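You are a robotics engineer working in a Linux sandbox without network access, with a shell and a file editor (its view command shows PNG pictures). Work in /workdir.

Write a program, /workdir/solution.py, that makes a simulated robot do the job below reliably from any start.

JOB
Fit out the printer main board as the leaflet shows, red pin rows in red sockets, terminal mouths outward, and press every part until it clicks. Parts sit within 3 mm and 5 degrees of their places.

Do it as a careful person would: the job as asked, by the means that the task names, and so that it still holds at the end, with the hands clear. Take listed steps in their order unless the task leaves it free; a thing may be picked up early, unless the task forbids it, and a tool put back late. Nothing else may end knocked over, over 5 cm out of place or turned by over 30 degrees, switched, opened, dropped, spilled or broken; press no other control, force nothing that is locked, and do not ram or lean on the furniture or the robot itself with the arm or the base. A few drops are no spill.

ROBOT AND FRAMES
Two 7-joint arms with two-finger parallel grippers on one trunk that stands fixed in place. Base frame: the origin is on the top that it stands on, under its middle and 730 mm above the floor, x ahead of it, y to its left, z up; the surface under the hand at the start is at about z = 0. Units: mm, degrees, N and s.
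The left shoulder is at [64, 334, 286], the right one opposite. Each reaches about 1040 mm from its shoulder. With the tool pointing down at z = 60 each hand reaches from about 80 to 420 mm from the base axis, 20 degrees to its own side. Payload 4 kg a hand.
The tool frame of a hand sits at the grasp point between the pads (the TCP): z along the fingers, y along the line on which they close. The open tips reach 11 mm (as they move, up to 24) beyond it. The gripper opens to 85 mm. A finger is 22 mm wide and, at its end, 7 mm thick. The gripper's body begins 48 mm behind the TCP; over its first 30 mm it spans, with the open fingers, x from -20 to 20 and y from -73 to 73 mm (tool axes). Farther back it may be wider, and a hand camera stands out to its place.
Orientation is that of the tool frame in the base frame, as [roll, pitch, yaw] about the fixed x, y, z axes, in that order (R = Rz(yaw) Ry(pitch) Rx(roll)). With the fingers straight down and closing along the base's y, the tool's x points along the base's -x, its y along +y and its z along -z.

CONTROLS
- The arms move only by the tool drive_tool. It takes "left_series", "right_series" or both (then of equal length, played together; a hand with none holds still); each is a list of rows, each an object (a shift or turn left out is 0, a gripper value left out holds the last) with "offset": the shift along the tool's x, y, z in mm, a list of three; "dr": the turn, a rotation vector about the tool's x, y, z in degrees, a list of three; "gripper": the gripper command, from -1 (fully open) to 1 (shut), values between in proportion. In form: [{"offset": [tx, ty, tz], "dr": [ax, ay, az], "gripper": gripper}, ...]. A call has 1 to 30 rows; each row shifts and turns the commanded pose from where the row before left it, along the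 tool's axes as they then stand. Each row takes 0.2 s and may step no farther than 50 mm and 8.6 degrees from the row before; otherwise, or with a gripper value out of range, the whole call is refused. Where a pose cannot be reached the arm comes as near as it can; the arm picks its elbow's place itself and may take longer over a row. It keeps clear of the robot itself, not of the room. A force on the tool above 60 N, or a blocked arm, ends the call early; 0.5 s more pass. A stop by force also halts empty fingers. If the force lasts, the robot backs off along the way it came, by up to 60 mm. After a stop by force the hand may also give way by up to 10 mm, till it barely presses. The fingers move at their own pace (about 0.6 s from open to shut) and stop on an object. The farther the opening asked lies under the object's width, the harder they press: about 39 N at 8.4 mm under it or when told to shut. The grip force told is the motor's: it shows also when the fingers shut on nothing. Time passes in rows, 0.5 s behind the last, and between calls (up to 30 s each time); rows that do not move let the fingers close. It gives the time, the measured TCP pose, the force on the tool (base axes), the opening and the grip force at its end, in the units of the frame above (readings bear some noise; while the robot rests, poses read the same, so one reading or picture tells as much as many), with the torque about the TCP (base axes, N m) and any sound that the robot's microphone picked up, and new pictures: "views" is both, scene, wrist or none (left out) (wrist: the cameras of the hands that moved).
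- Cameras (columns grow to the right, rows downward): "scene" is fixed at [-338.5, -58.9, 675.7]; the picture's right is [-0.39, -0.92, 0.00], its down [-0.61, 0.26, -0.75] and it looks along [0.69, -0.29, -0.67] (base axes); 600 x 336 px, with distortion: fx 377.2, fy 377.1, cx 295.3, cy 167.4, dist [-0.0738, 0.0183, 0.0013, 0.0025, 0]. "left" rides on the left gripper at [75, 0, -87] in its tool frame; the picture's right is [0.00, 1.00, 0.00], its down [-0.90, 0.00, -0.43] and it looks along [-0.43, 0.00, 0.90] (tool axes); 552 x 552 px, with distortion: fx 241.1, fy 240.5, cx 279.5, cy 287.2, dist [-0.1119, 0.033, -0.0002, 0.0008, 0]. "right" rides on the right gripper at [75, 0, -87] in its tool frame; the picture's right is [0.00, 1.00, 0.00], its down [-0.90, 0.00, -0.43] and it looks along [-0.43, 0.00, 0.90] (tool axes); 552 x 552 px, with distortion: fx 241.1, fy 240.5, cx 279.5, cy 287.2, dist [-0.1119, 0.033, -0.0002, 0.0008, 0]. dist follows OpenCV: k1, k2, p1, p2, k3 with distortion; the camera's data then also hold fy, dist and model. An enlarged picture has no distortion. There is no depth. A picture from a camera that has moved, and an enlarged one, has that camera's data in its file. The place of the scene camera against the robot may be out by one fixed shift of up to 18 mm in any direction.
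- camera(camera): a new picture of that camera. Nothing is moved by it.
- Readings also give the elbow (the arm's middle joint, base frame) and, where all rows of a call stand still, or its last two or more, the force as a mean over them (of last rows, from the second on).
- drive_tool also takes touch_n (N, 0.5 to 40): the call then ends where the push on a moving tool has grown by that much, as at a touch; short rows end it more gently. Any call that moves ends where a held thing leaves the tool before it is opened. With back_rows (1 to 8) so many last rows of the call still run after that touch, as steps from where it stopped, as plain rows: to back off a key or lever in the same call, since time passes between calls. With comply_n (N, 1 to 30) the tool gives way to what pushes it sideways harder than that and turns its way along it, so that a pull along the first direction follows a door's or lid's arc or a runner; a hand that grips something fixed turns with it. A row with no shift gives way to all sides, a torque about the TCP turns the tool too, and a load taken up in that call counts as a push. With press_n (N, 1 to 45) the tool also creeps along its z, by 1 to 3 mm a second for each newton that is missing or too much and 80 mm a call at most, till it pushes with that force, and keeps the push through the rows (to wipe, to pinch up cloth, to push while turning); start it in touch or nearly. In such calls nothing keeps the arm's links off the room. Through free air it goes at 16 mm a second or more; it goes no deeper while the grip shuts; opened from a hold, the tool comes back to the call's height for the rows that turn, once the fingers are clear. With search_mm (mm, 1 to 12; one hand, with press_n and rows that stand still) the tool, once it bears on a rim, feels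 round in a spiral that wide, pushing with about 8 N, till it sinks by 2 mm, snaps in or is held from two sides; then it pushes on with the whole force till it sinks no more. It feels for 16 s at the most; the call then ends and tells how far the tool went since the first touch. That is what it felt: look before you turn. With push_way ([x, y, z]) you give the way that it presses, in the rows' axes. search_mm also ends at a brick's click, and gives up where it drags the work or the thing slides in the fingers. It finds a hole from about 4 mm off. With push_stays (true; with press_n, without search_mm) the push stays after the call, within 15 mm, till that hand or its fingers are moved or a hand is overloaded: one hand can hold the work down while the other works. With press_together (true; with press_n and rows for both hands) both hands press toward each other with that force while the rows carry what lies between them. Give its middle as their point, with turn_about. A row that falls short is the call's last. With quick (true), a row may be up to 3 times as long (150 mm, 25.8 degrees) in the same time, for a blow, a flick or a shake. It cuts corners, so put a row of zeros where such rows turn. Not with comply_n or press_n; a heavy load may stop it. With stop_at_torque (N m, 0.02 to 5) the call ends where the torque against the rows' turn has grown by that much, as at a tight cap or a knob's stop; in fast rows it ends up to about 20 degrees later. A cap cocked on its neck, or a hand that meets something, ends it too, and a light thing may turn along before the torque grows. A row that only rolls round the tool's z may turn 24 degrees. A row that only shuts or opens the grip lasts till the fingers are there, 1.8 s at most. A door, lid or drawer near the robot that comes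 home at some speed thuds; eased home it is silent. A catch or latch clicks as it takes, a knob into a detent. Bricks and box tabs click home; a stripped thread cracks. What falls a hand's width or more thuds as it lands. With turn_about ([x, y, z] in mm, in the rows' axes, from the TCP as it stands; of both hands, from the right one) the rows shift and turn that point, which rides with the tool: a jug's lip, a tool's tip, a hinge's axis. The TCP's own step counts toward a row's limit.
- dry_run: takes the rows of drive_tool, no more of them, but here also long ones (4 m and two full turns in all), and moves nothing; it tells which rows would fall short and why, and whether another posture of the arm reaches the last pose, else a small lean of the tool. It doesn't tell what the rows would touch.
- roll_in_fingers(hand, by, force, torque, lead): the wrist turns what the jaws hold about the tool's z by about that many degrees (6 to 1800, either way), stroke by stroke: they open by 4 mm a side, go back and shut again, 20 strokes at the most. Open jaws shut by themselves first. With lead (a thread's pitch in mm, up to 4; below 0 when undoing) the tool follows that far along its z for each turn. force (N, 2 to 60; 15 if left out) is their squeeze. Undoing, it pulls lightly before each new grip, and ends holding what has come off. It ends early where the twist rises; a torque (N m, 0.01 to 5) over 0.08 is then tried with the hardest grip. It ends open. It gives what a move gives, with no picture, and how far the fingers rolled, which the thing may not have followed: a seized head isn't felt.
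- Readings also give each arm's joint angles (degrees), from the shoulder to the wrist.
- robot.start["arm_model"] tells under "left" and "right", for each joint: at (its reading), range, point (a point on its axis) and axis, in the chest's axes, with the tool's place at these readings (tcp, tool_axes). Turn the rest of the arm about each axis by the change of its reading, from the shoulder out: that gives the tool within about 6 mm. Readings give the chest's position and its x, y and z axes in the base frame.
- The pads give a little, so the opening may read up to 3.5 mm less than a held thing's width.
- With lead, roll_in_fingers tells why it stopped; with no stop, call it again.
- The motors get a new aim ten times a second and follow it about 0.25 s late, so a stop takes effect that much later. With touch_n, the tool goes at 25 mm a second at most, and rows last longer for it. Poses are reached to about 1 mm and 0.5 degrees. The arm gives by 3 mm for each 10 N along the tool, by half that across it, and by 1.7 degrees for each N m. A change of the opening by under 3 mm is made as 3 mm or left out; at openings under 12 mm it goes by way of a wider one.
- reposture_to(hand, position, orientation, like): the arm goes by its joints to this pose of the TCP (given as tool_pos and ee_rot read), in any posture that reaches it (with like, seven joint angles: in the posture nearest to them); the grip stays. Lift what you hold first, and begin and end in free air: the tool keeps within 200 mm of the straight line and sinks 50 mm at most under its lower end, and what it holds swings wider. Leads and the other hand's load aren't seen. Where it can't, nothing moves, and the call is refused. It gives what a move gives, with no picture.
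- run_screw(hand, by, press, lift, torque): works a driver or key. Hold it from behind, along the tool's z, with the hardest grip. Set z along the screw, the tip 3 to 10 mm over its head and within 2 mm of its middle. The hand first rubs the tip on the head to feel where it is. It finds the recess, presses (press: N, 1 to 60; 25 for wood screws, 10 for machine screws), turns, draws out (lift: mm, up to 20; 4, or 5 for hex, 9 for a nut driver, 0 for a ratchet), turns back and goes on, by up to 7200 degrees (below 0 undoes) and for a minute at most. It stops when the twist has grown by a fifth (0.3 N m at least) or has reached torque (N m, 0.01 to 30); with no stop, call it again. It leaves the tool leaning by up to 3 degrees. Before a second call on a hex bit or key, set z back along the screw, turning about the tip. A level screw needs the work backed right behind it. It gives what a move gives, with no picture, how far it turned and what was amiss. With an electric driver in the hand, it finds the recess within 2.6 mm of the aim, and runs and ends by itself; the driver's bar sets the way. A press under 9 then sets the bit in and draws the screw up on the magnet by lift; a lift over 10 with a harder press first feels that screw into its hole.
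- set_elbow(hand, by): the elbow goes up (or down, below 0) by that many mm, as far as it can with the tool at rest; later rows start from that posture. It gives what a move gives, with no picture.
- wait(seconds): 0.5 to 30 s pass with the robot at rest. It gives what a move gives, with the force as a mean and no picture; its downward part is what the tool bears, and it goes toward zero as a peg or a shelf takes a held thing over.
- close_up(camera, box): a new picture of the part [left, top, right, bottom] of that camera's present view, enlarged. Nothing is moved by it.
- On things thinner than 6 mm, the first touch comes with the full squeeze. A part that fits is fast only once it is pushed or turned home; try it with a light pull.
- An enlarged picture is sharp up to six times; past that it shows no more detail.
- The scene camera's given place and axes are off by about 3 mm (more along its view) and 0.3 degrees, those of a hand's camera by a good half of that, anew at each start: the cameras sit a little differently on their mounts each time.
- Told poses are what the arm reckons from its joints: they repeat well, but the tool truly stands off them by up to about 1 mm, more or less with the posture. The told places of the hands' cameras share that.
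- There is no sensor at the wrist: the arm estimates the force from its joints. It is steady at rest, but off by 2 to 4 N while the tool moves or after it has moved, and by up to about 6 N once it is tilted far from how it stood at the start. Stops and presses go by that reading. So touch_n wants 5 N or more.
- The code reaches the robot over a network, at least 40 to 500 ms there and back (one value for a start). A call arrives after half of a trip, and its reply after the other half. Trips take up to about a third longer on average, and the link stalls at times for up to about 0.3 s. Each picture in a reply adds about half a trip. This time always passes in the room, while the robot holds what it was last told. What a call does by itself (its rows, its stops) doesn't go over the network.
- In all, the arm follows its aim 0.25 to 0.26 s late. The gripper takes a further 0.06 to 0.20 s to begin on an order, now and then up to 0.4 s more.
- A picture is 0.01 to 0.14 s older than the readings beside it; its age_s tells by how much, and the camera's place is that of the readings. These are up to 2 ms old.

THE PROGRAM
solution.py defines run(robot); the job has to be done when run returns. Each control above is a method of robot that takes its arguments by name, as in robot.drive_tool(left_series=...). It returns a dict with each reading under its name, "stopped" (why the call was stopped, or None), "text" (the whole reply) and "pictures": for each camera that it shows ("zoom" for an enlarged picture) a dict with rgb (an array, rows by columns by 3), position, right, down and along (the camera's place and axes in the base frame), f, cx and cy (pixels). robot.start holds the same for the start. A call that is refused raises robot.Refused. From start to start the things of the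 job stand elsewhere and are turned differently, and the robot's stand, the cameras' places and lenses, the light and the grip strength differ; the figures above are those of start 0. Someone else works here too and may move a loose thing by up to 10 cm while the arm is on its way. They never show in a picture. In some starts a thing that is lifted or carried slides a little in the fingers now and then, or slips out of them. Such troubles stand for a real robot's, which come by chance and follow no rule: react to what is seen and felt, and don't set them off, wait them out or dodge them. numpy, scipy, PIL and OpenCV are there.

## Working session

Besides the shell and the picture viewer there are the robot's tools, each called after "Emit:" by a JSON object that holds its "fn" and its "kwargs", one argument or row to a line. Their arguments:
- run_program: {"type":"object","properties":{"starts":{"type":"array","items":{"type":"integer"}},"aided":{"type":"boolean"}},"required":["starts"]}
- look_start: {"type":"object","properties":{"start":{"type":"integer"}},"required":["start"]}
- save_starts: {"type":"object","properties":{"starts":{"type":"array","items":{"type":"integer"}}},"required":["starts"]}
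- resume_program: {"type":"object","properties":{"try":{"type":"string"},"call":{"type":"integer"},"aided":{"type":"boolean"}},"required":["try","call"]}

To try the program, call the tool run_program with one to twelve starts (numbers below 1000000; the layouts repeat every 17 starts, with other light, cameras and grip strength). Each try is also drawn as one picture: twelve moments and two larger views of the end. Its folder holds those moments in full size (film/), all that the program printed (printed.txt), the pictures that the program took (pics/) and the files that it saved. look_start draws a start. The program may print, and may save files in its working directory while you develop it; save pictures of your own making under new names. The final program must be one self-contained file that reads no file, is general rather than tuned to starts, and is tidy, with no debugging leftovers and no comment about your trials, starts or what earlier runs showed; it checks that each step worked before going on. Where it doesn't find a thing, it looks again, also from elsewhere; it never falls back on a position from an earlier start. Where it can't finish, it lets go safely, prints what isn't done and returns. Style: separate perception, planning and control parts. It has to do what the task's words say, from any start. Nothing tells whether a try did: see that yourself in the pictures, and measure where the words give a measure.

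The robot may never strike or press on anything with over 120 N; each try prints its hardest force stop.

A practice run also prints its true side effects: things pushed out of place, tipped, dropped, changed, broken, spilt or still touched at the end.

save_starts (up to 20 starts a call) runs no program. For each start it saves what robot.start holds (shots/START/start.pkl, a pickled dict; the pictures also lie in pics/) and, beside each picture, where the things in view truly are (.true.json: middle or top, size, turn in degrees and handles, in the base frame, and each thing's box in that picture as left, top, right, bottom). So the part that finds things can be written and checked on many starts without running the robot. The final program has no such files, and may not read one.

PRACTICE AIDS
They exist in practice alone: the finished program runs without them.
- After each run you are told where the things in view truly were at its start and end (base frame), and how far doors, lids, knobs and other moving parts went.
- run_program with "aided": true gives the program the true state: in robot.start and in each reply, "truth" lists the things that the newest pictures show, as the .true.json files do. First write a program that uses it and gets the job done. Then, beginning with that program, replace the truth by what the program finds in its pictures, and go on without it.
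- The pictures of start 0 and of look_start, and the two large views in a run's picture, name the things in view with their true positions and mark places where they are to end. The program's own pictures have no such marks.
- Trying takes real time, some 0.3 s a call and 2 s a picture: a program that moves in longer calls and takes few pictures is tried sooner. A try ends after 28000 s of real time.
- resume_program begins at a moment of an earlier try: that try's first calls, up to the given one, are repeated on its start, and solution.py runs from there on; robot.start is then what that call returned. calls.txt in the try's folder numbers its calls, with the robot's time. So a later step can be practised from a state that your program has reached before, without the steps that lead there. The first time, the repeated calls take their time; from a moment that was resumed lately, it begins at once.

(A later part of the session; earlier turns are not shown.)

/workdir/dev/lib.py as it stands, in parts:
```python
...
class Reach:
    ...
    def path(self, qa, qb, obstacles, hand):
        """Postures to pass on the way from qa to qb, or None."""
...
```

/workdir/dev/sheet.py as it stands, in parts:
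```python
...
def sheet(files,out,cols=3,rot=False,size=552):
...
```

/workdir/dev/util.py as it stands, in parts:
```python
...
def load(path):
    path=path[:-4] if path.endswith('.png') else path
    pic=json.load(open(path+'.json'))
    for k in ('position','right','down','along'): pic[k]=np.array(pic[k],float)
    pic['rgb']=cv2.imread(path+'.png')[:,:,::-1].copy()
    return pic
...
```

```bash
cd /workdir; cat src/40_kin.py src/45_motion.py src/60_arm.py; cat dev/util.py dev/explore.py dev/sheet.py; cat solution.py
```

```text
# ======================================================================
# Planning: kinematics
# ======================================================================

class Kinematics:
    """Closed-form kinematics of one arm, built from the robot's own description of it."""

    def __init__(self, model, chest):
        points = np.array(model["point"] + [model["tcp"]], float)
        axes = unit(model["axis"])
        tool = np.array(model["tool_axes"], float).T
        for i, reading in enumerate(model["at"]):
            R = turn(axes[i], -reading)
            points[i + 1:] = (points[i + 1:] - points[i]) @ R.T + points[i]
            axes[i + 1:] = axes[i + 1:] @ R.T
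            tool = R @ tool
        self.sign = np.round(axes.sum(axis=1))
        self.limits = np.radians(model["range"])
        self.shoulder = np.array([points[0, 0], points[0, 1], points[1, 2]]) + chest
        self.upper = points[3, 2] - points[1, 2]
        self.fore = points[5, 2] - points[3, 2]
        self.hand = points[7, 2] - points[5, 2]
        self.side_upper = points[2, 1] - points[0, 1]
        self.side_fore = points[6, 1] - points[2, 1]
        self.mount = np.round(tool)

    def forward(self, q):
        """Elbow, wrist and tool pose for a stack of postures (radians)."""
        a = np.atleast_2d(q) * self.sign
        R = turns(2, a[:, 0]) @ turns(1, a[:, 1])
        elbow = self.shoulder + R @ np.array([0, self.side_upper, self.upper])
        R = R @ turns(2, a[:, 2]) @ turns(1, a[:, 3])
        wrist = elbow + R @ np.array([0, self.side_fore, self.fore])
        R = R @ turns(2, a[:, 4]) @ turns(1, a[:, 5]) @ turns(2, a[:, 6]) @ self.mount
        T = np.tile(np.eye(4), (len(a), 1, 1))
        T[:, :3, :3], T[:, :3, 3] = R, wrist + R[:, :, 2] * self.hand
        return elbow, wrist, T

    def backward(self, T, twists):
        """All postures that reach T with the upper arm's twist among those given."""
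        W = T[:3, 3] - T[:3, 2] * self.hand - self.shoulder
        a3 = np.repeat(np.asarray(twists, float) * self.sign[2], 4)
        back = np.tile([1, 1, -1, -1], len(twists))
        flip = np.tile([1, -1, 1, -1], len(twists))
        c3, s3 = np.cos(a3), np.sin(a3)
        d1, d2, L1, L2 = self.side_upper, self.side_fore, self.upper, self.fore
        A, B = 2 * L1 * L2, 2 * d1 * L2 * s3
        C = W @ W - L1 ** 2 - L2 ** 2 - d1 ** 2 - d2 ** 2 - 2 * d1 * d2 * c3
        with np.errstate(invalid="ignore"):
            a4 = np.arctan2(B, A) + np.arccos(C / np.hypot(A, B))
            wx = L2 * np.sin(a4) * c3 - d2 * s3
            wy = L2 * np.sin(a4) * s3 + d2 * c3 + d1
            wz = L1 + L2 * np.cos(a4)
            out = back * np.sqrt(W[0] ** 2 + W[1] ** 2 - wy ** 2)
        a2 = np.arctan2(out, W[2]) - np.arctan2(wx, wz)
        a1 = np.arctan2(W[1], W[0]) - np.arctan2(wy, out)
        R = turns(2, a1) @ turns(1, a2) @ turns(2, a3) @ turns(1, a4)
        M = R.transpose(0, 2, 1) @ (T[:3, :3] @ self.mount.T)
        a6 = flip * np.arccos(np.clip(M[:, 2, 2], -1, 1))
        a5 = np.arctan2(flip * M[:, 1, 2], flip * M[:, 0, 2])
        a7 = np.arctan2(flip * M[:, 2, 1], -flip * M[:, 2, 0])
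        q = np.stack([a1, a2, a3, a4, a5, a6, a7], axis=1) * self.sign
        q = (q + np.pi) % (2 * np.pi) - np.pi
        return q[self.margin(q) > 0]

    def margin(self, q):
        """Least room to a joint's stop, in degrees."""
        room = np.minimum(q - self.limits[:, 0], self.limits[:, 1] - q)
        return np.degrees(np.nan_to_num(room, nan=-1.0).min(axis=-1))


# ======================================================================
# Planning: collision-free postures and paths
# ======================================================================

TWISTS = np.radians(np.arange(-160, 161, 10.0))
TRAVEL_MARGIN = 8.0


class Reach:
    """Which postures of one arm are free, and paths between them."""

    def __init__(self, kinematics):
        self.kin = kinematics
        x, y, z = kinematics.shoulder
        self.base = Boxes.column(x, y, 53, 0, z - 110) + Boxes.column(x, y, 66, z - 110, z + 55)
        self.random = np.random.default_rng(0)

    def links(self, q):
        """Balls along the upper arm and the forearm, their radii, and the tool poses."""
        elbow, wrist, T = self.kin.forward(q)
        up, fore = np.array([0.2, 0.4, 0.6, 0.8, 1.0]), np.array([0.25, 0.5, 0.75, 1.0])
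        shoulder = self.kin.shoulder
        balls = np.concatenate([shoulder + up[:, None] * (elbow - shoulder)[:, None],
                                elbow[:, None] + fore[:, None] * (wrist - elbow)[:, None]], axis=1)
        return balls, np.array([62, 58, 58, 62, 72, 60, 52, 50, 60.0]), T

    def body(self, q, opening):
        """The whole arm at one posture, as an obstacle for the other one."""
        elbow, wrist, T = self.kin.forward(q)
        boxes = self.base + hand_boxes(opening).at(T).grown(20)
        for a, b in ((self.kin.shoulder, elbow[0]), (elbow[0], wrist[0])):
            boxes += Boxes((a + b) / 2, aligning(Z, b - a), (75, 75, np.linalg.norm(b - a) / 2 + 70))
        return boxes

    def links_clear(self, q, obstacles):
        """Whether the links keep off the obstacles and the hand keeps off its own arm."""
        balls, radii, T = self.links(q)
        room = obstacles.distances(balls).min(axis=1).reshape(len(q), -1) - radii
        own = self.base.distances(balls[:, 6:]).min(axis=1).reshape(len(q), -1) - radii[6:]
        hand = HAND_BALLS[:, :3] @ T[:, :3, :3].transpose(0, 2, 1) + T[:, None, :3, 3]
        fold = (np.linalg.norm(hand[:, :, None] - balls[:, None, :4], axis=3)
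                - HAND_BALLS[:, 3, None] - radii[:4]).min(axis=(1, 2))
        return (room.min(axis=1) > 8) & (own.min(axis=1) > 8) & (fold > 5)

    def strain(self, q):
        """How awkward postures are: near a stop or a stretched wrist, or with the elbow swung out."""
        elbow, wrist, _ = self.kin.forward(q)
        line = unit(wrist - self.kin.shoulder)
        out = elbow - self.kin.shoulder
        out = unit(out - line * np.sum(out * line, axis=1, keepdims=True))
        up = unit(Z - line * line[:, 2:])
        swing = np.degrees(np.arccos(np.clip(np.sum(out * up, axis=1), -1, 1)))
        d = np.degrees(np.abs(q))
        return ((swing / 35) ** 2 + (np.maximum(25 - self.kin.margin(q), 0) / 14) ** 2
                + (np.maximum(25 - d[:, 5], 0) / 9) ** 2 + (np.maximum(30 - d[:, 3], 0) / 10) ** 2
                + (np.maximum(d[:, 2] - 90, 0) / 70) ** 2)

    def postures(self, T, obstacles, near=None):
        """Usable postures for a tool pose and their costs, the best first."""
        q = self.kin.backward(T, TWISTS)
        q = q[(self.kin.margin(q) > 4) & (np.abs(q[:, 5]) > np.radians(10)) & (q[:, 3] > np.radians(16))]
        cost = self.strain(q)
        q, cost = q[cost < 7], cost[cost < 7]
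        if len(q):
            free = self.links_clear(q, obstacles)
            q, cost = q[free], cost[free]
        if near is not None:
            cost = cost + np.abs(q - near).max(axis=1) / 2 + np.abs(q - near).sum(axis=1) / 8
        order = np.argsort(cost)
        return q[order], cost[order]

    def follow(self, q, T):
        """The posture that a short straight move from q to the pose T ends in, or None."""
        found = self.kin.backward(T, q[2] + np.radians([0, -4, 4, -8, 8]))
        found = found[(self.kin.margin(found) > 3) & (found[:, 3] > np.radians(10))]
        if not len(found):
            return None
        best = found[np.argmin(np.abs(found - q).sum(axis=1))]
        return best if np.abs(best - q).max() < np.radians(45) else None

    def swing_clear(self, qa, qb, obstacles, hand):
        """Whether the arm may go from one posture to another straight by its joints."""
        count = int(np.degrees(np.abs(qb - qa).max()) / 2) + 2
        q = qa + np.linspace(0, 1, count)[1:, None] * (qb - qa)
        T = self.kin.forward(np.vstack([qa, q]))[2]
        p = T[:, :3, 3]
        chord = unit(p[-1] - p[0])
        along = np.clip((p - p[0]) @ chord, 0, np.linalg.norm(p[-1] - p[0]))
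        if (np.linalg.norm(p - p[0] - along[:, None] * chord, axis=1).max() > 120
                or p[:, 2].min() < min(p[0, 2], p[-1, 2]) - 25 or T[:, 2, 2].max() > 0.1):
            return False
        solid = obstacles + self.base
        first = hand.at(T[0]).clearances(solid, TRAVEL_MARGIN + 1).min()
        needed = np.minimum(TRAVEL_MARGIN, first - 0.5 + np.linalg.norm(p[1:] - p[0], axis=1) * 0.1)
        for some in (slice(None, None, 4), slice(None)):
            room = hand.at(T[1:][some]).clearances(solid, TRAVEL_MARGIN + 1).reshape(-1, len(hand)).min(axis=1)
            if (room < needed[some]).any() or not self.links_clear(q[some], obstacles).all():
                return False
        return True

    def raised(self, q, by):
        """The posture with the tool higher up, or q itself where there is none."""
        for _ in range(int(by / 30)):
            higher = self.follow(q, moved(self.kin.forward(q)[2][0], 30 * Z))
            if higher is None:
                break
            q = higher
        return q

    def path(self, qa, qb, obstacles, hand):
        """Postures to pass on the way from qa to qb, or None."""
        def clear(a, b):
            return self.swing_clear(a, b, obstacles, hand)

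        def shortened(way):
            kept, i = [], 0
            while i < len(way) - 1:
                i = next((j for j in range(len(way) - 1, i + 1, -1) if clear(way[i], way[j])), i + 1)
                kept.append(way[i])
            return kept

        if clear(qa, qb):
            return [qb]
        for height in (30, 90, 180):
            a, b = self.raised(qa, height), self.raised(qb, height)
            for pieces in (1, 2, 4):
                way = [qa] + [a + (b - a) * i / pieces for i in range(pieces + 1)] + [qb]
                if all(clear(m, n) for m, n in zip(way, way[1:])):
                    return shortened(way)
        trees = [[(qa, None)], [(qb, None)]]
        for tree in trees:
            for height in (60, 150):
                high = self.raised(tree[0][0], height)
                if clear(tree[0][0], high) and clear(high, tree[0][0]):
                    tree.append((high, 0))
        for attempt in range(400):
            share = self.random.uniform()
            goal = qa + (qb - qa) * share + self.random.normal(0, 0.25 + attempt / 500, 7)
            goal[1] *= self.random.uniform(0.3, 1)
            goal[3] -= self.random.uniform(0, 0.6)
            goal = np.clip(goal, self.kin.limits[:, 0] + 0.1, self.kin.limits[:, 1] - 0.1)
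            met = []
            for tree in trees:
                last = int(np.argmin([np.linalg.norm(q - goal) for q, _ in tree]))
                while np.abs(tree[last][0] - goal).max() > 1e-6:
                    q = tree[last][0]
                    step = q + (goal - q) * min(1, 0.7 / np.abs(goal - q).max())
                    if not (clear(q, step) if tree is trees[0] else clear(step, q)):
                        break
                    tree.append((step, last))
                    last = len(tree) - 1
                else:
                    met.append(last)
            if len(met) == 2:
                halves = []
                for tree, node in zip(trees, met):
                    halves.append([])
                    while node is not None:
                        halves[-1].append(tree[node][0])
                        node = tree[node][1]
                return shortened(halves[0][::-1] + halves[1][1:])
        return None


# ======================================================================
# Control: one arm
# ======================================================================

class Setback(Exception):
    """A step did not go as planned."""


class Arm:
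    """Moves one hand and keeps track of what it was told."""

    def __init__(self, link, name):
        self.link, self.name = link, name
        start = link.robot.start
        self.reach = Reach(Kinematics(start["arm_model"][name], np.array(start["chest position"])))
        self.lens = start["pictures"][name]
        self.mount_error = np.eye(4)
        self.aim = self.pose
        self.asked_opening = FULL_OPENING

    def read(self, key):
        return self.link.readings[f"{self.name}_{key}"]

    @property
    def pose(self):
        return frame(Rotation.from_euler("xyz", self.read("ee_rot"), degrees=True).as_matrix(), self.read("tool_pos"))

    @property
    def posture(self):
        return np.radians(self.read("joint angles"))

    @property
    def opening(self):
        return float(self.read("finger_gap"))

    @property
    def force(self):
        return np.array(self.read("contact_force"), float)

    def drive(self, rows, **options):
        reply = self.link.call("drive_tool", **{f"{self.name}_series": rows}, **options)
        if reply["stopped"]:
            self.aim = self.pose
        return reply

    def slide(self, T, step=20.0, settle=0, **options):
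        """Take the tool straight to a pose; gives the reason if it was stopped on the way."""
        count = int(np.ceil(max(distance_between(self.aim, T) / step, angle_between(self.aim, T) / 6, 1)))
        poses = [blend(self.aim, T, i / count) for i in range(count + 1)]
        rows = []
        for a, b in zip(poses, poses[1:]):
            D = inverse(a) @ b
            rows.append({"offset": D[:3, 3].tolist(),
                         "dr": Rotation.from_matrix(D[:3, :3]).as_rotvec(degrees=True).tolist()})
        rows += [{}] * settle
        for first in range(0, len(rows), 30):
            stopped = self.drive(rows[first:first + 30], **options)["stopped"]
            if stopped:
                return stopped
        self.aim = T
        return None

    def swing(self, q):
        """Go to a posture by the joints."""
        T = self.reach.kin.forward(q)[2][0]
        orientation = Rotation.from_matrix(T[:3, :3]).as_euler("xyz", degrees=True)
        try:
            reply = self.link.call("reposture_to", hand=self.name, position=T[:3, 3].tolist(),
                                   orientation=orientation.tolist(), like=np.degrees(q).tolist())
        except self.link.robot.Refused as refusal:
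            raise Setback(f"the {self.name} arm refused a move: {refusal}")
        self.aim = T
        if reply["stopped"] or distance_between(self.pose, T) > 5:
            self.aim = self.pose
            raise Setback(f"the {self.name} arm stopped on its way: {reply['stopped']}")

    def set_opening(self, opening):
        self.asked_opening = float(np.clip(opening, 0, FULL_OPENING))
        self.drive([{"gripper": 1 - 2 * self.asked_opening / FULL_OPENING}])

    def look(self, point, radius):
        """An enlarged picture of what lies within a radius of a point."""
        lens = self.lens
        p = apply(inverse(self.pose @ CAMERA_MOUNT @ self.mount_error), point)
        if p[2] < 20:
            raise Setback("the place is behind the camera")
        span = p[:2] / p[2] + np.array([[-1, -1], [1, 1], [-1, 1], [1, -1]]) * radius / p[2]
        r2 = np.minimum(np.sum(span ** 2, axis=1, keepdims=True), 2.5)
        pixels = span * (1 + lens["dist"][0] * r2 + lens["dist"][1] * r2 ** 2) * lens["f"] + (lens["cx"], lens["cy"])
        size = lens["rgb"].shape[0]
        half = np.clip(np.ptp(pixels, axis=0).max() / 2, size / 12, size / 2)
        middle = np.clip((pixels.min(axis=0) + pixels.max(axis=0)) / 2, half, size - half)
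        box = np.round(np.concatenate([middle - half, middle + half])).astype(int).tolist()
        picture = self.link.call("close_up", camera=self.name, box=box)["pictures"]["zoom"]
        return View(picture["rgb"], picture["f"], picture["cx"], picture["cy"],
                    camera_pose(picture), self.mount_error, self.opening)


class Link:
    """The connection to the robot, with its newest readings and the sounds it heard."""

    def __init__(self, robot):
        self.robot = robot
        self.readings = dict(robot.start)
        self.heard = []

    def call(self, control, **arguments):
        reply = getattr(self.robot, control)(**arguments)
        self.readings.update(reply)
        self.heard += [line for line in reply["text"].splitlines() if "sound" in line or "heard" in line]
        return reply


import numpy as np, cv2, os, sys, time, pickle
from scipy.spatial.transform import Rotation as Rot

def pose(r,h):
    return np.array(r[h+'_tool_pos']), Rot.from_euler('xyz', r[h+'_ee_rot'], degrees=True).as_matrix()

def rows_to(p0,R0,p1,R1,step=45,ang=8):
    rv=Rot.from_matrix(R0.T@R1).as_rotvec()
    n=int(max(1,np.ceil(np.linalg.norm(p1-p0)/step),np.ceil(np.degrees(np.linalg.norm(rv))/ang)))
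    rows=[];R=R0
    for i in range(n):
        rows.append({'offset':(R.T@(p1-p0)/n).tolist(),'dr':np.degrees(rv/n).tolist()})
        R=R@Rot.from_rotvec(rv/n).as_matrix()
    return rows

def down(yaw):
    return Rot.from_euler('xyz',[180,0,yaw],degrees=True).as_matrix()
def rx(a): return Rot.from_euler('x',a,degrees=True).as_matrix()
def ry(a): return Rot.from_euler('y',a,degrees=True).as_matrix()
def rz(a): return Rot.from_euler('z',a,degrees=True).as_matrix()
def proj(pic,P):
    P=np.atleast_2d(P)-pic['position']
    x=P@pic['right'];y=P@pic['down'];z=P@pic['along']
    x=x/z;y=y/z
    if 'dist' in pic:
        k1,k2,p1,p2,k3=pic['dist']; r2=x*x+y*y
        s=1+k1*r2+k2*r2*r2
        x,y=x*s+2*p1*x*y+p2*(r2+2*x*x),y*s+p1*(r2+2*y*y)+2*p2*x*y
    return np.stack([pic['f']*x+pic['cx'],pic.get('fy',pic['f'])*y+pic['cy']],-1)
class Bot:
    def __init__(s,robot): s.robot=robot; s.r=robot.start
    def go(s,h,p,R,**kw):
        p0,R0=pose(s.r,h)
        rows=rows_to(p0,R0,np.array(p,float),R)
        while rows:
            s.r=s.robot.drive_tool(**{h+'_series':rows[:30]},**kw); rows=rows[30:]
        p1,R1=pose(s.r,h)
        print(h,'go',np.round(p,1),'->',p1,'ang err %.1f'%np.degrees(Rot.from_matrix(R.T@R1).magnitude()),s.r['stopped'],s.r[h+'_joint angles'])
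        return s.r
def zoom_at(robot,cam,pic,P,half_mm):
    """close-up round the point P"""
    P=np.array(P,float)
    d=(P-pic['position'])@pic['along']
    uv=proj(pic,P)[0]; h=half_mm*pic['f']/d
    H,W=pic['rgb'].shape[:2]
    box=[int(max(0,uv[0]-h)),int(max(0,uv[1]-h)),int(min(W,uv[0]+h)),int(min(H,uv[1]+h))]
    return robot.close_up(camera=cam,box=box)['pictures']['zoom']
CAM=np.array([75.,0,-87])
def things(r,name): return [t for t in r['truth'] if t['name']==name] if isinstance(r['truth'],list) else [t for t in r['truth']['things'] if t['name']==name]
def aim(P,yaw,tilt,dist,ang=12):
    """tool pose whose camera sees P at distance dist, ang degrees off the tool's z (toward the fingers)"""
    R=down(yaw)@ry(tilt)
    d=np.array([-np.sin(np.radians(ang)),0,np.cos(np.radians(ang))])
    return np.array(P,float)-R@(CAM+dist*d),R
import json
def load(path):
    path=path[:-4] if path.endswith('.png') else path
    pic=json.load(open(path+'.json'))
    for k in ('position','right','down','along'): pic[k]=np.array(pic[k],float)
    pic['rgb']=cv2.imread(path+'.png')[:,:,::-1].copy()
    return pic
def rect(pic,O,A,B,ar,br,res,grid=10,gamma=1.0):
    """picture on the plane O+a*A+b*B; a to the right, b up"""
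    a=np.arange(ar[0],ar[1],res);b=np.arange(br[1],br[0],-res)
    aa,bb=np.meshgrid(a,b)
    P=np.array(O,float)+aa.reshape(-1,1)*A+bb.reshape(-1,1)*B
    uv=proj(pic,P).reshape(*aa.shape,2).astype(np.float32)
    uv[(((P-pic['position'])@pic['along'])<=0).reshape(aa.shape)]=-10
    im=cv2.remap(pic['rgb'][:,:,::-1].copy(),uv[...,0],uv[...,1],cv2.INTER_CUBIC)
    if gamma!=1: im=(255*(im/255.)**gamma).astype(np.uint8)
    if grid:
        o=im.copy()
        for x in np.arange(np.ceil(ar[0]/grid)*grid,ar[1],grid):
            c=int(round((x-ar[0])/res)); cv2.line(o,(c,0),(c,im.shape[0]),(255,0,255),1)
        for y in np.arange(np.ceil(br[0]/grid)*grid,br[1],grid):
            c=int(round((br[1]-y)/res)); cv2.line(o,(0,c),(im.shape[1],c),(255,0,255),1)
        im=cv2.addWeighted(im,0.65,o,0.35,0)
        for x in np.arange(np.ceil(ar[0]/grid/2)*grid*2,ar[1],grid*2):
            cv2.putText(im,'%g'%x,(int((x-ar[0])/res)-8,10),0,0.35,(0,0,255),1)
        for y in np.arange(np.ceil(br[0]/grid/2)*grid*2,br[1],grid*2):
            cv2.putText(im,'%g'%y,(0,int((br[1]-y)/res)+4),0,0.35,(0,0,255),1)
    return im
import sys; sys.path.insert(0,'/workdir/dev')
from lib import *
import pickle,time
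np.set_printoptions(precision=1,suppress=True,linewidth=150)
def truth_world(start):
    T=start['truth']; W=cell_boxes()+Boxes.spanning([(-2000,2000,-2000,2000,-50,0)])
    for t in T:
        P=frame(turn(Z,t['yaw']),t['centre'])
        if t['name']=='main board leaflet':
            W+=Boxes.spanning([(-215,215,-5,60,0,315)]).at(P@shift(0,-96,-133)@frame(turn(X,-30))).grown(10)
        elif t['name'] in('printer main board','small work board','fan bridge'):
            W+=Boxes(t['centre'],P[:3,:3],np.array(t['size'])/2+3)
        else: W+=Boxes(t['centre'],np.eye(3),[20,20,16])
    return W
def camera_at(P,yaw,lean,dist,off=15):
    R=pointing_down(yaw,lean); d=np.array([-np.sin(np.radians(off)),0,np.cos(np.radians(off))])
    return frame(R,np.array(P,float)-R@(CAMERA_MOUNT[:3,3]+dist*d))
class Ex:
    def __init__(s,robot):
        s.link=Link(robot); s.arms={h:Arm(s.link,h) for h in HANDS}; s.W=truth_world(robot.start); s.views=[]
    def obst(s,h):
        o=s.arms['left' if h=='right' else 'right']
        return s.W+o.reach.body(o.posture,o.opening)
    def go(s,h,T):
        a=s.arms[h]; O=s.obst(h); hand=hand_boxes(a.opening)
        if hand.at(T).clearances(O+a.reach.base).min()<10: return False
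        q,c=a.reach.postures(T,O,a.posture)
        for qq in q[:3]:
            t=time.time(); way=a.reach.path(a.posture,qq,O,hand); dt=time.time()-t
            if way:
                for w in way:
                    t0=s.link.readings['t']
                    try: a.swing(w)
                    except Setback as e: print(e); return False
                    dq=np.degrees(np.abs(a.posture-w).max())
                    if dq>3: print('posture off',np.degrees(w),np.degrees(a.posture))
                if dt>0.5 or len(way)>1: print('path',len(way),round(dt,2))
                return True
            print('no path',dt)
        return False
    def shots(s,h,tag,P,radius,dist,combos,maxn=99):
        n=0
        for yaw,lean,off in combos:
            if n<maxn and s.go(h,camera_at(P,yaw,lean,dist,off)):
                a=s.arms[h]; v=a.look(P,radius); s.views.append((tag,h,v)); n+=1
                D=inverse(a.pose)@v.tool
                print(tag,h,yaw,lean,off,'tool-aim',(inverse(a.aim)@a.pose)[:3,3],'cam-tool',D[:3,3],'q',np.degrees(a.posture).round())
    def save(s): pickle.dump(s.views,open('views.pkl','wb'))
import sys,cv2,numpy as np,os
def sheet(files,out,cols=3,rot=False,size=552):
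    ims=[]
    for f in files:
        im=cv2.imread(f) if isinstance(f,str) else f
        if rot: im=im[::-1,::-1].copy()
        s=size/max(im.shape[:2]); im=cv2.resize(im,None,fx=s,fy=s,interpolation=cv2.INTER_AREA if s<1 else cv2.INTER_CUBIC)
        c=np.zeros((size,size,3),np.uint8); c[:im.shape[0],:im.shape[1]]=im[:size,:size]
        if isinstance(f,str): cv2.putText(c,os.path.basename(f)[:-4],(3,14),0,0.5,(255,0,255),1)
        ims.append(c)
    while len(ims)%cols: ims.append(np.zeros_like(ims[0]))
    cv2.imwrite(out,np.vstack([np.hstack(ims[i:i+cols]) for i in range(0,len(ims),cols)]))
if __name__=='__main__':
    a=sys.argv[1:]; rot='-r' in a; a=[x for x in a if x!='-r']
    cols=3;size=552
    for x in list(a):
        if x.startswith('-c'): cols=int(x[2:]); a.remove(x)
        if x.startswith('-s'): size=int(x[2:]); a.remove(x)
    sheet(a[1:],a[0],cols,rot,size)
import sys; sys.path.insert(0,'/workdir/dev')
from explore import *
def run(robot):
    e=Ex(robot)
    print(e.go('right',frame(pointing_down(180),(380,-560,300))))
    ring=lambda l,o,ys=(0,90,180,270):[(y+45,l,o) for y in ys]
    e.shots('left','board',[263,-249,25],95,230,ring(0,10)+ring(-20,25)+ring(25,-10))
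    e.shots('left','board_sock',[281,-231,28],35,170,[(135,0,5),(225,0,5),(225,-20,25),(135,-20,25)])
    e.shots('left','board_front',[245,-275,28],38,170,[(135,0,5),(225,0,5),(225,-20,25),(135,-20,25)])
    e.shots('left','radio',[105,-28,19],28,170,[(y,l,o) for l,o in ((0,0),(-15,30),(15,-25)) for y in (0,45,90,270,315)],7)
    e.shots('left','bridge',[81,-180,26],95,220,ring(0,5)+ring(-20,25)+ring(20,10),6)
    e.shots('left','driver_up',[169,15,11],20,160,ring(0,0)+ring(-20,30)+ring(20,-20),7)
    e.shots('left','driver_down',[35,-202,11],20,170,ring(0,0)+ring(-20,30)+ring(20,-20),4)
    print(e.go('left',frame(pointing_down(225),(250,150,330))))
    e.shots('right','fan',[227,-397,15],35,180,ring(0,0)+ring(-20,30)+ring(20,-20)+ring(20,15),6)
    e.shots('right','stand',[430,-298,17],40,160,ring(0,0)+ring(-20,30)+ring(20,-20),6)
    e.shots('right','green',[303,-386,19],22,160,ring(0,0)+ring(-20,30)+ring(20,-20),5)
    e.shots('right','fuse',[205,-341,14],20,170,ring(0,0)+ring(-20,30)+ring(20,-20)+ring(25,15),5)
    e.shots('right','work',[330,-250,12],300,420,[(225,0,20),(225,-15,20),(180,0,20)])
    e.shots('right','leaflet',[470,-93,133],240,380,[(225,-25,20),(200,-25,20),(250,-25,20)])
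    for g in (85,50,25,10):
        a=e.arms['right']; a.set_opening(g); e.views.append(('fingers','right',a.look(apply(a.pose,[0,0,5]),max(30,g/2+20))))
    e.save()
```

```bash
cd /workdir; cat > dev/vw.py <<'E'
import sys; sys.path.insert(0,'/workdir/dev')
import lib; from lib import *
import pickle
from sheet import sheet
def views(path): return pickle.load(open(path,'rb'))
E
python3 - <<'E'
import sys; sys.path.insert(0,'/workdir/dev')
from vw import *
V=views('runs/009_start0/views.pkl')
from collections import Counter
print(Counter(t for t,h,v in V))
sheet([v.rgb[:,:,::-1].copy() for t,h,v in V if t=='board'][:9],'v/a.png',3)
sheet([v.rgb[:,:,::-1].copy() for t,h,v in V if t in('board_sock','board_front')][:9],'v/b.png',3)
E
```

```text
Counter({'board': 6, 'fan': 6, 'stand': 6, 'bridge': 4, 'fingers': 4, 'radio': 3, 'driver_up': 3, 'green': 3, 'work': 3, 'leaflet': 3, 'board_sock': 2, 'board_front': 2, 'driver_down': 2})
```

View /workdir/v/a.png

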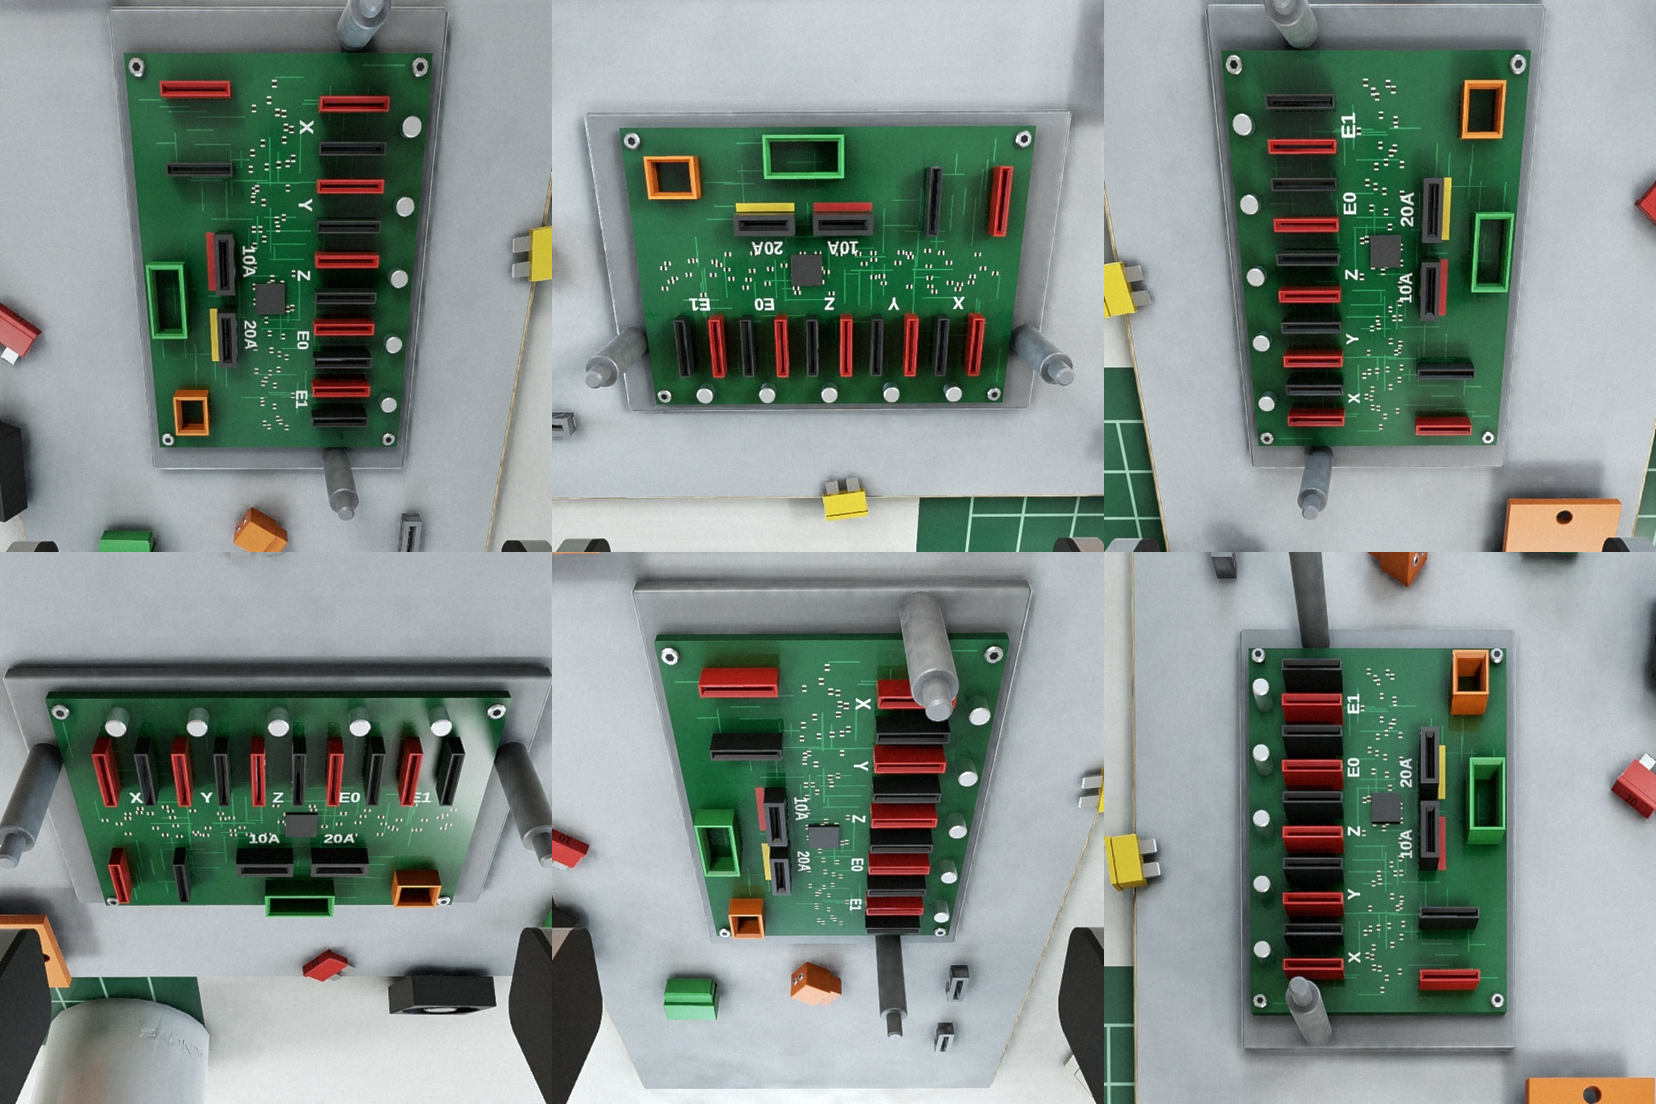

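View /workdir/v/b.png

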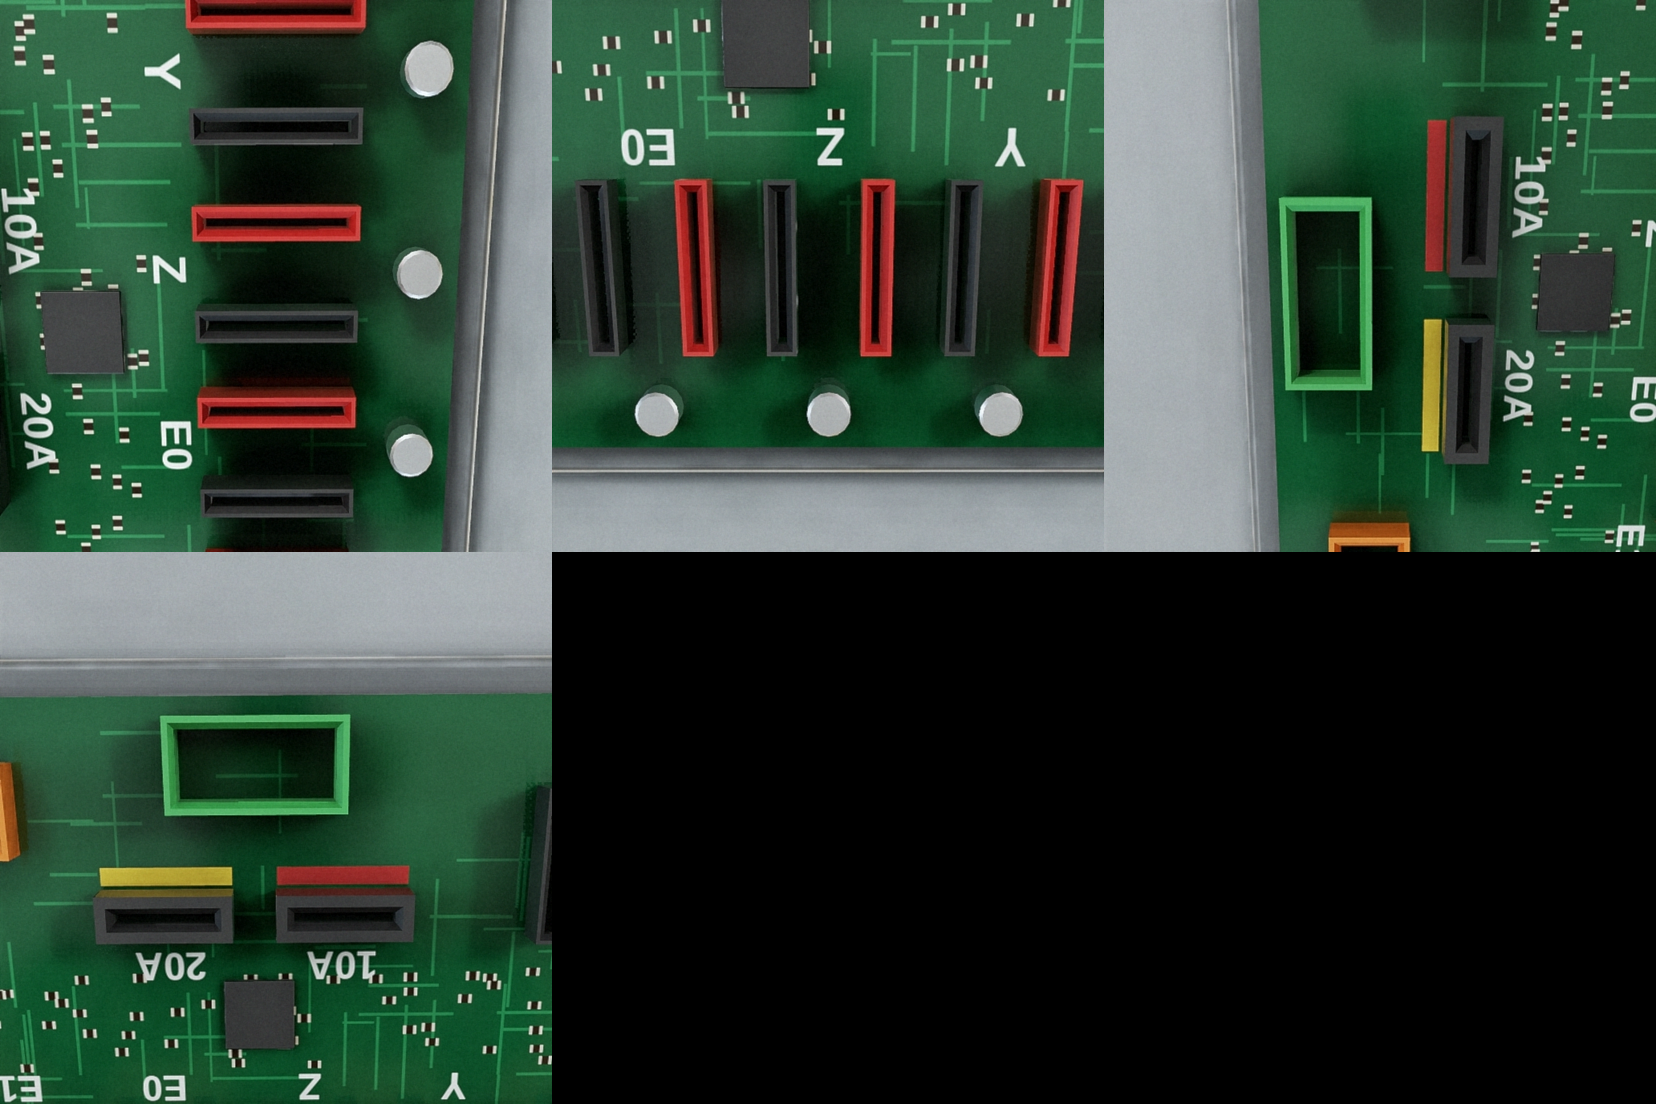

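```bash
cd /workdir; python3 - <<'E'
import sys; sys.path.insert(0,'/workdir/dev')
from vw import *
V=views('runs/009_start0/views.pkl')
sheet([v.rgb[:,:,::-1].copy() for t,h,v in V if t in('radio','driver_up','driver_down')][:9],'v/a.png',3)
sheet([v.rgb[:,:,::-1].copy() for t,h,v in V if t=='bridge']+[v.rgb[:,:,::-1].copy() for t,h,v in V if t=='fan'][:5],'v/b.png',3)
E
```

```text
(no output)
```

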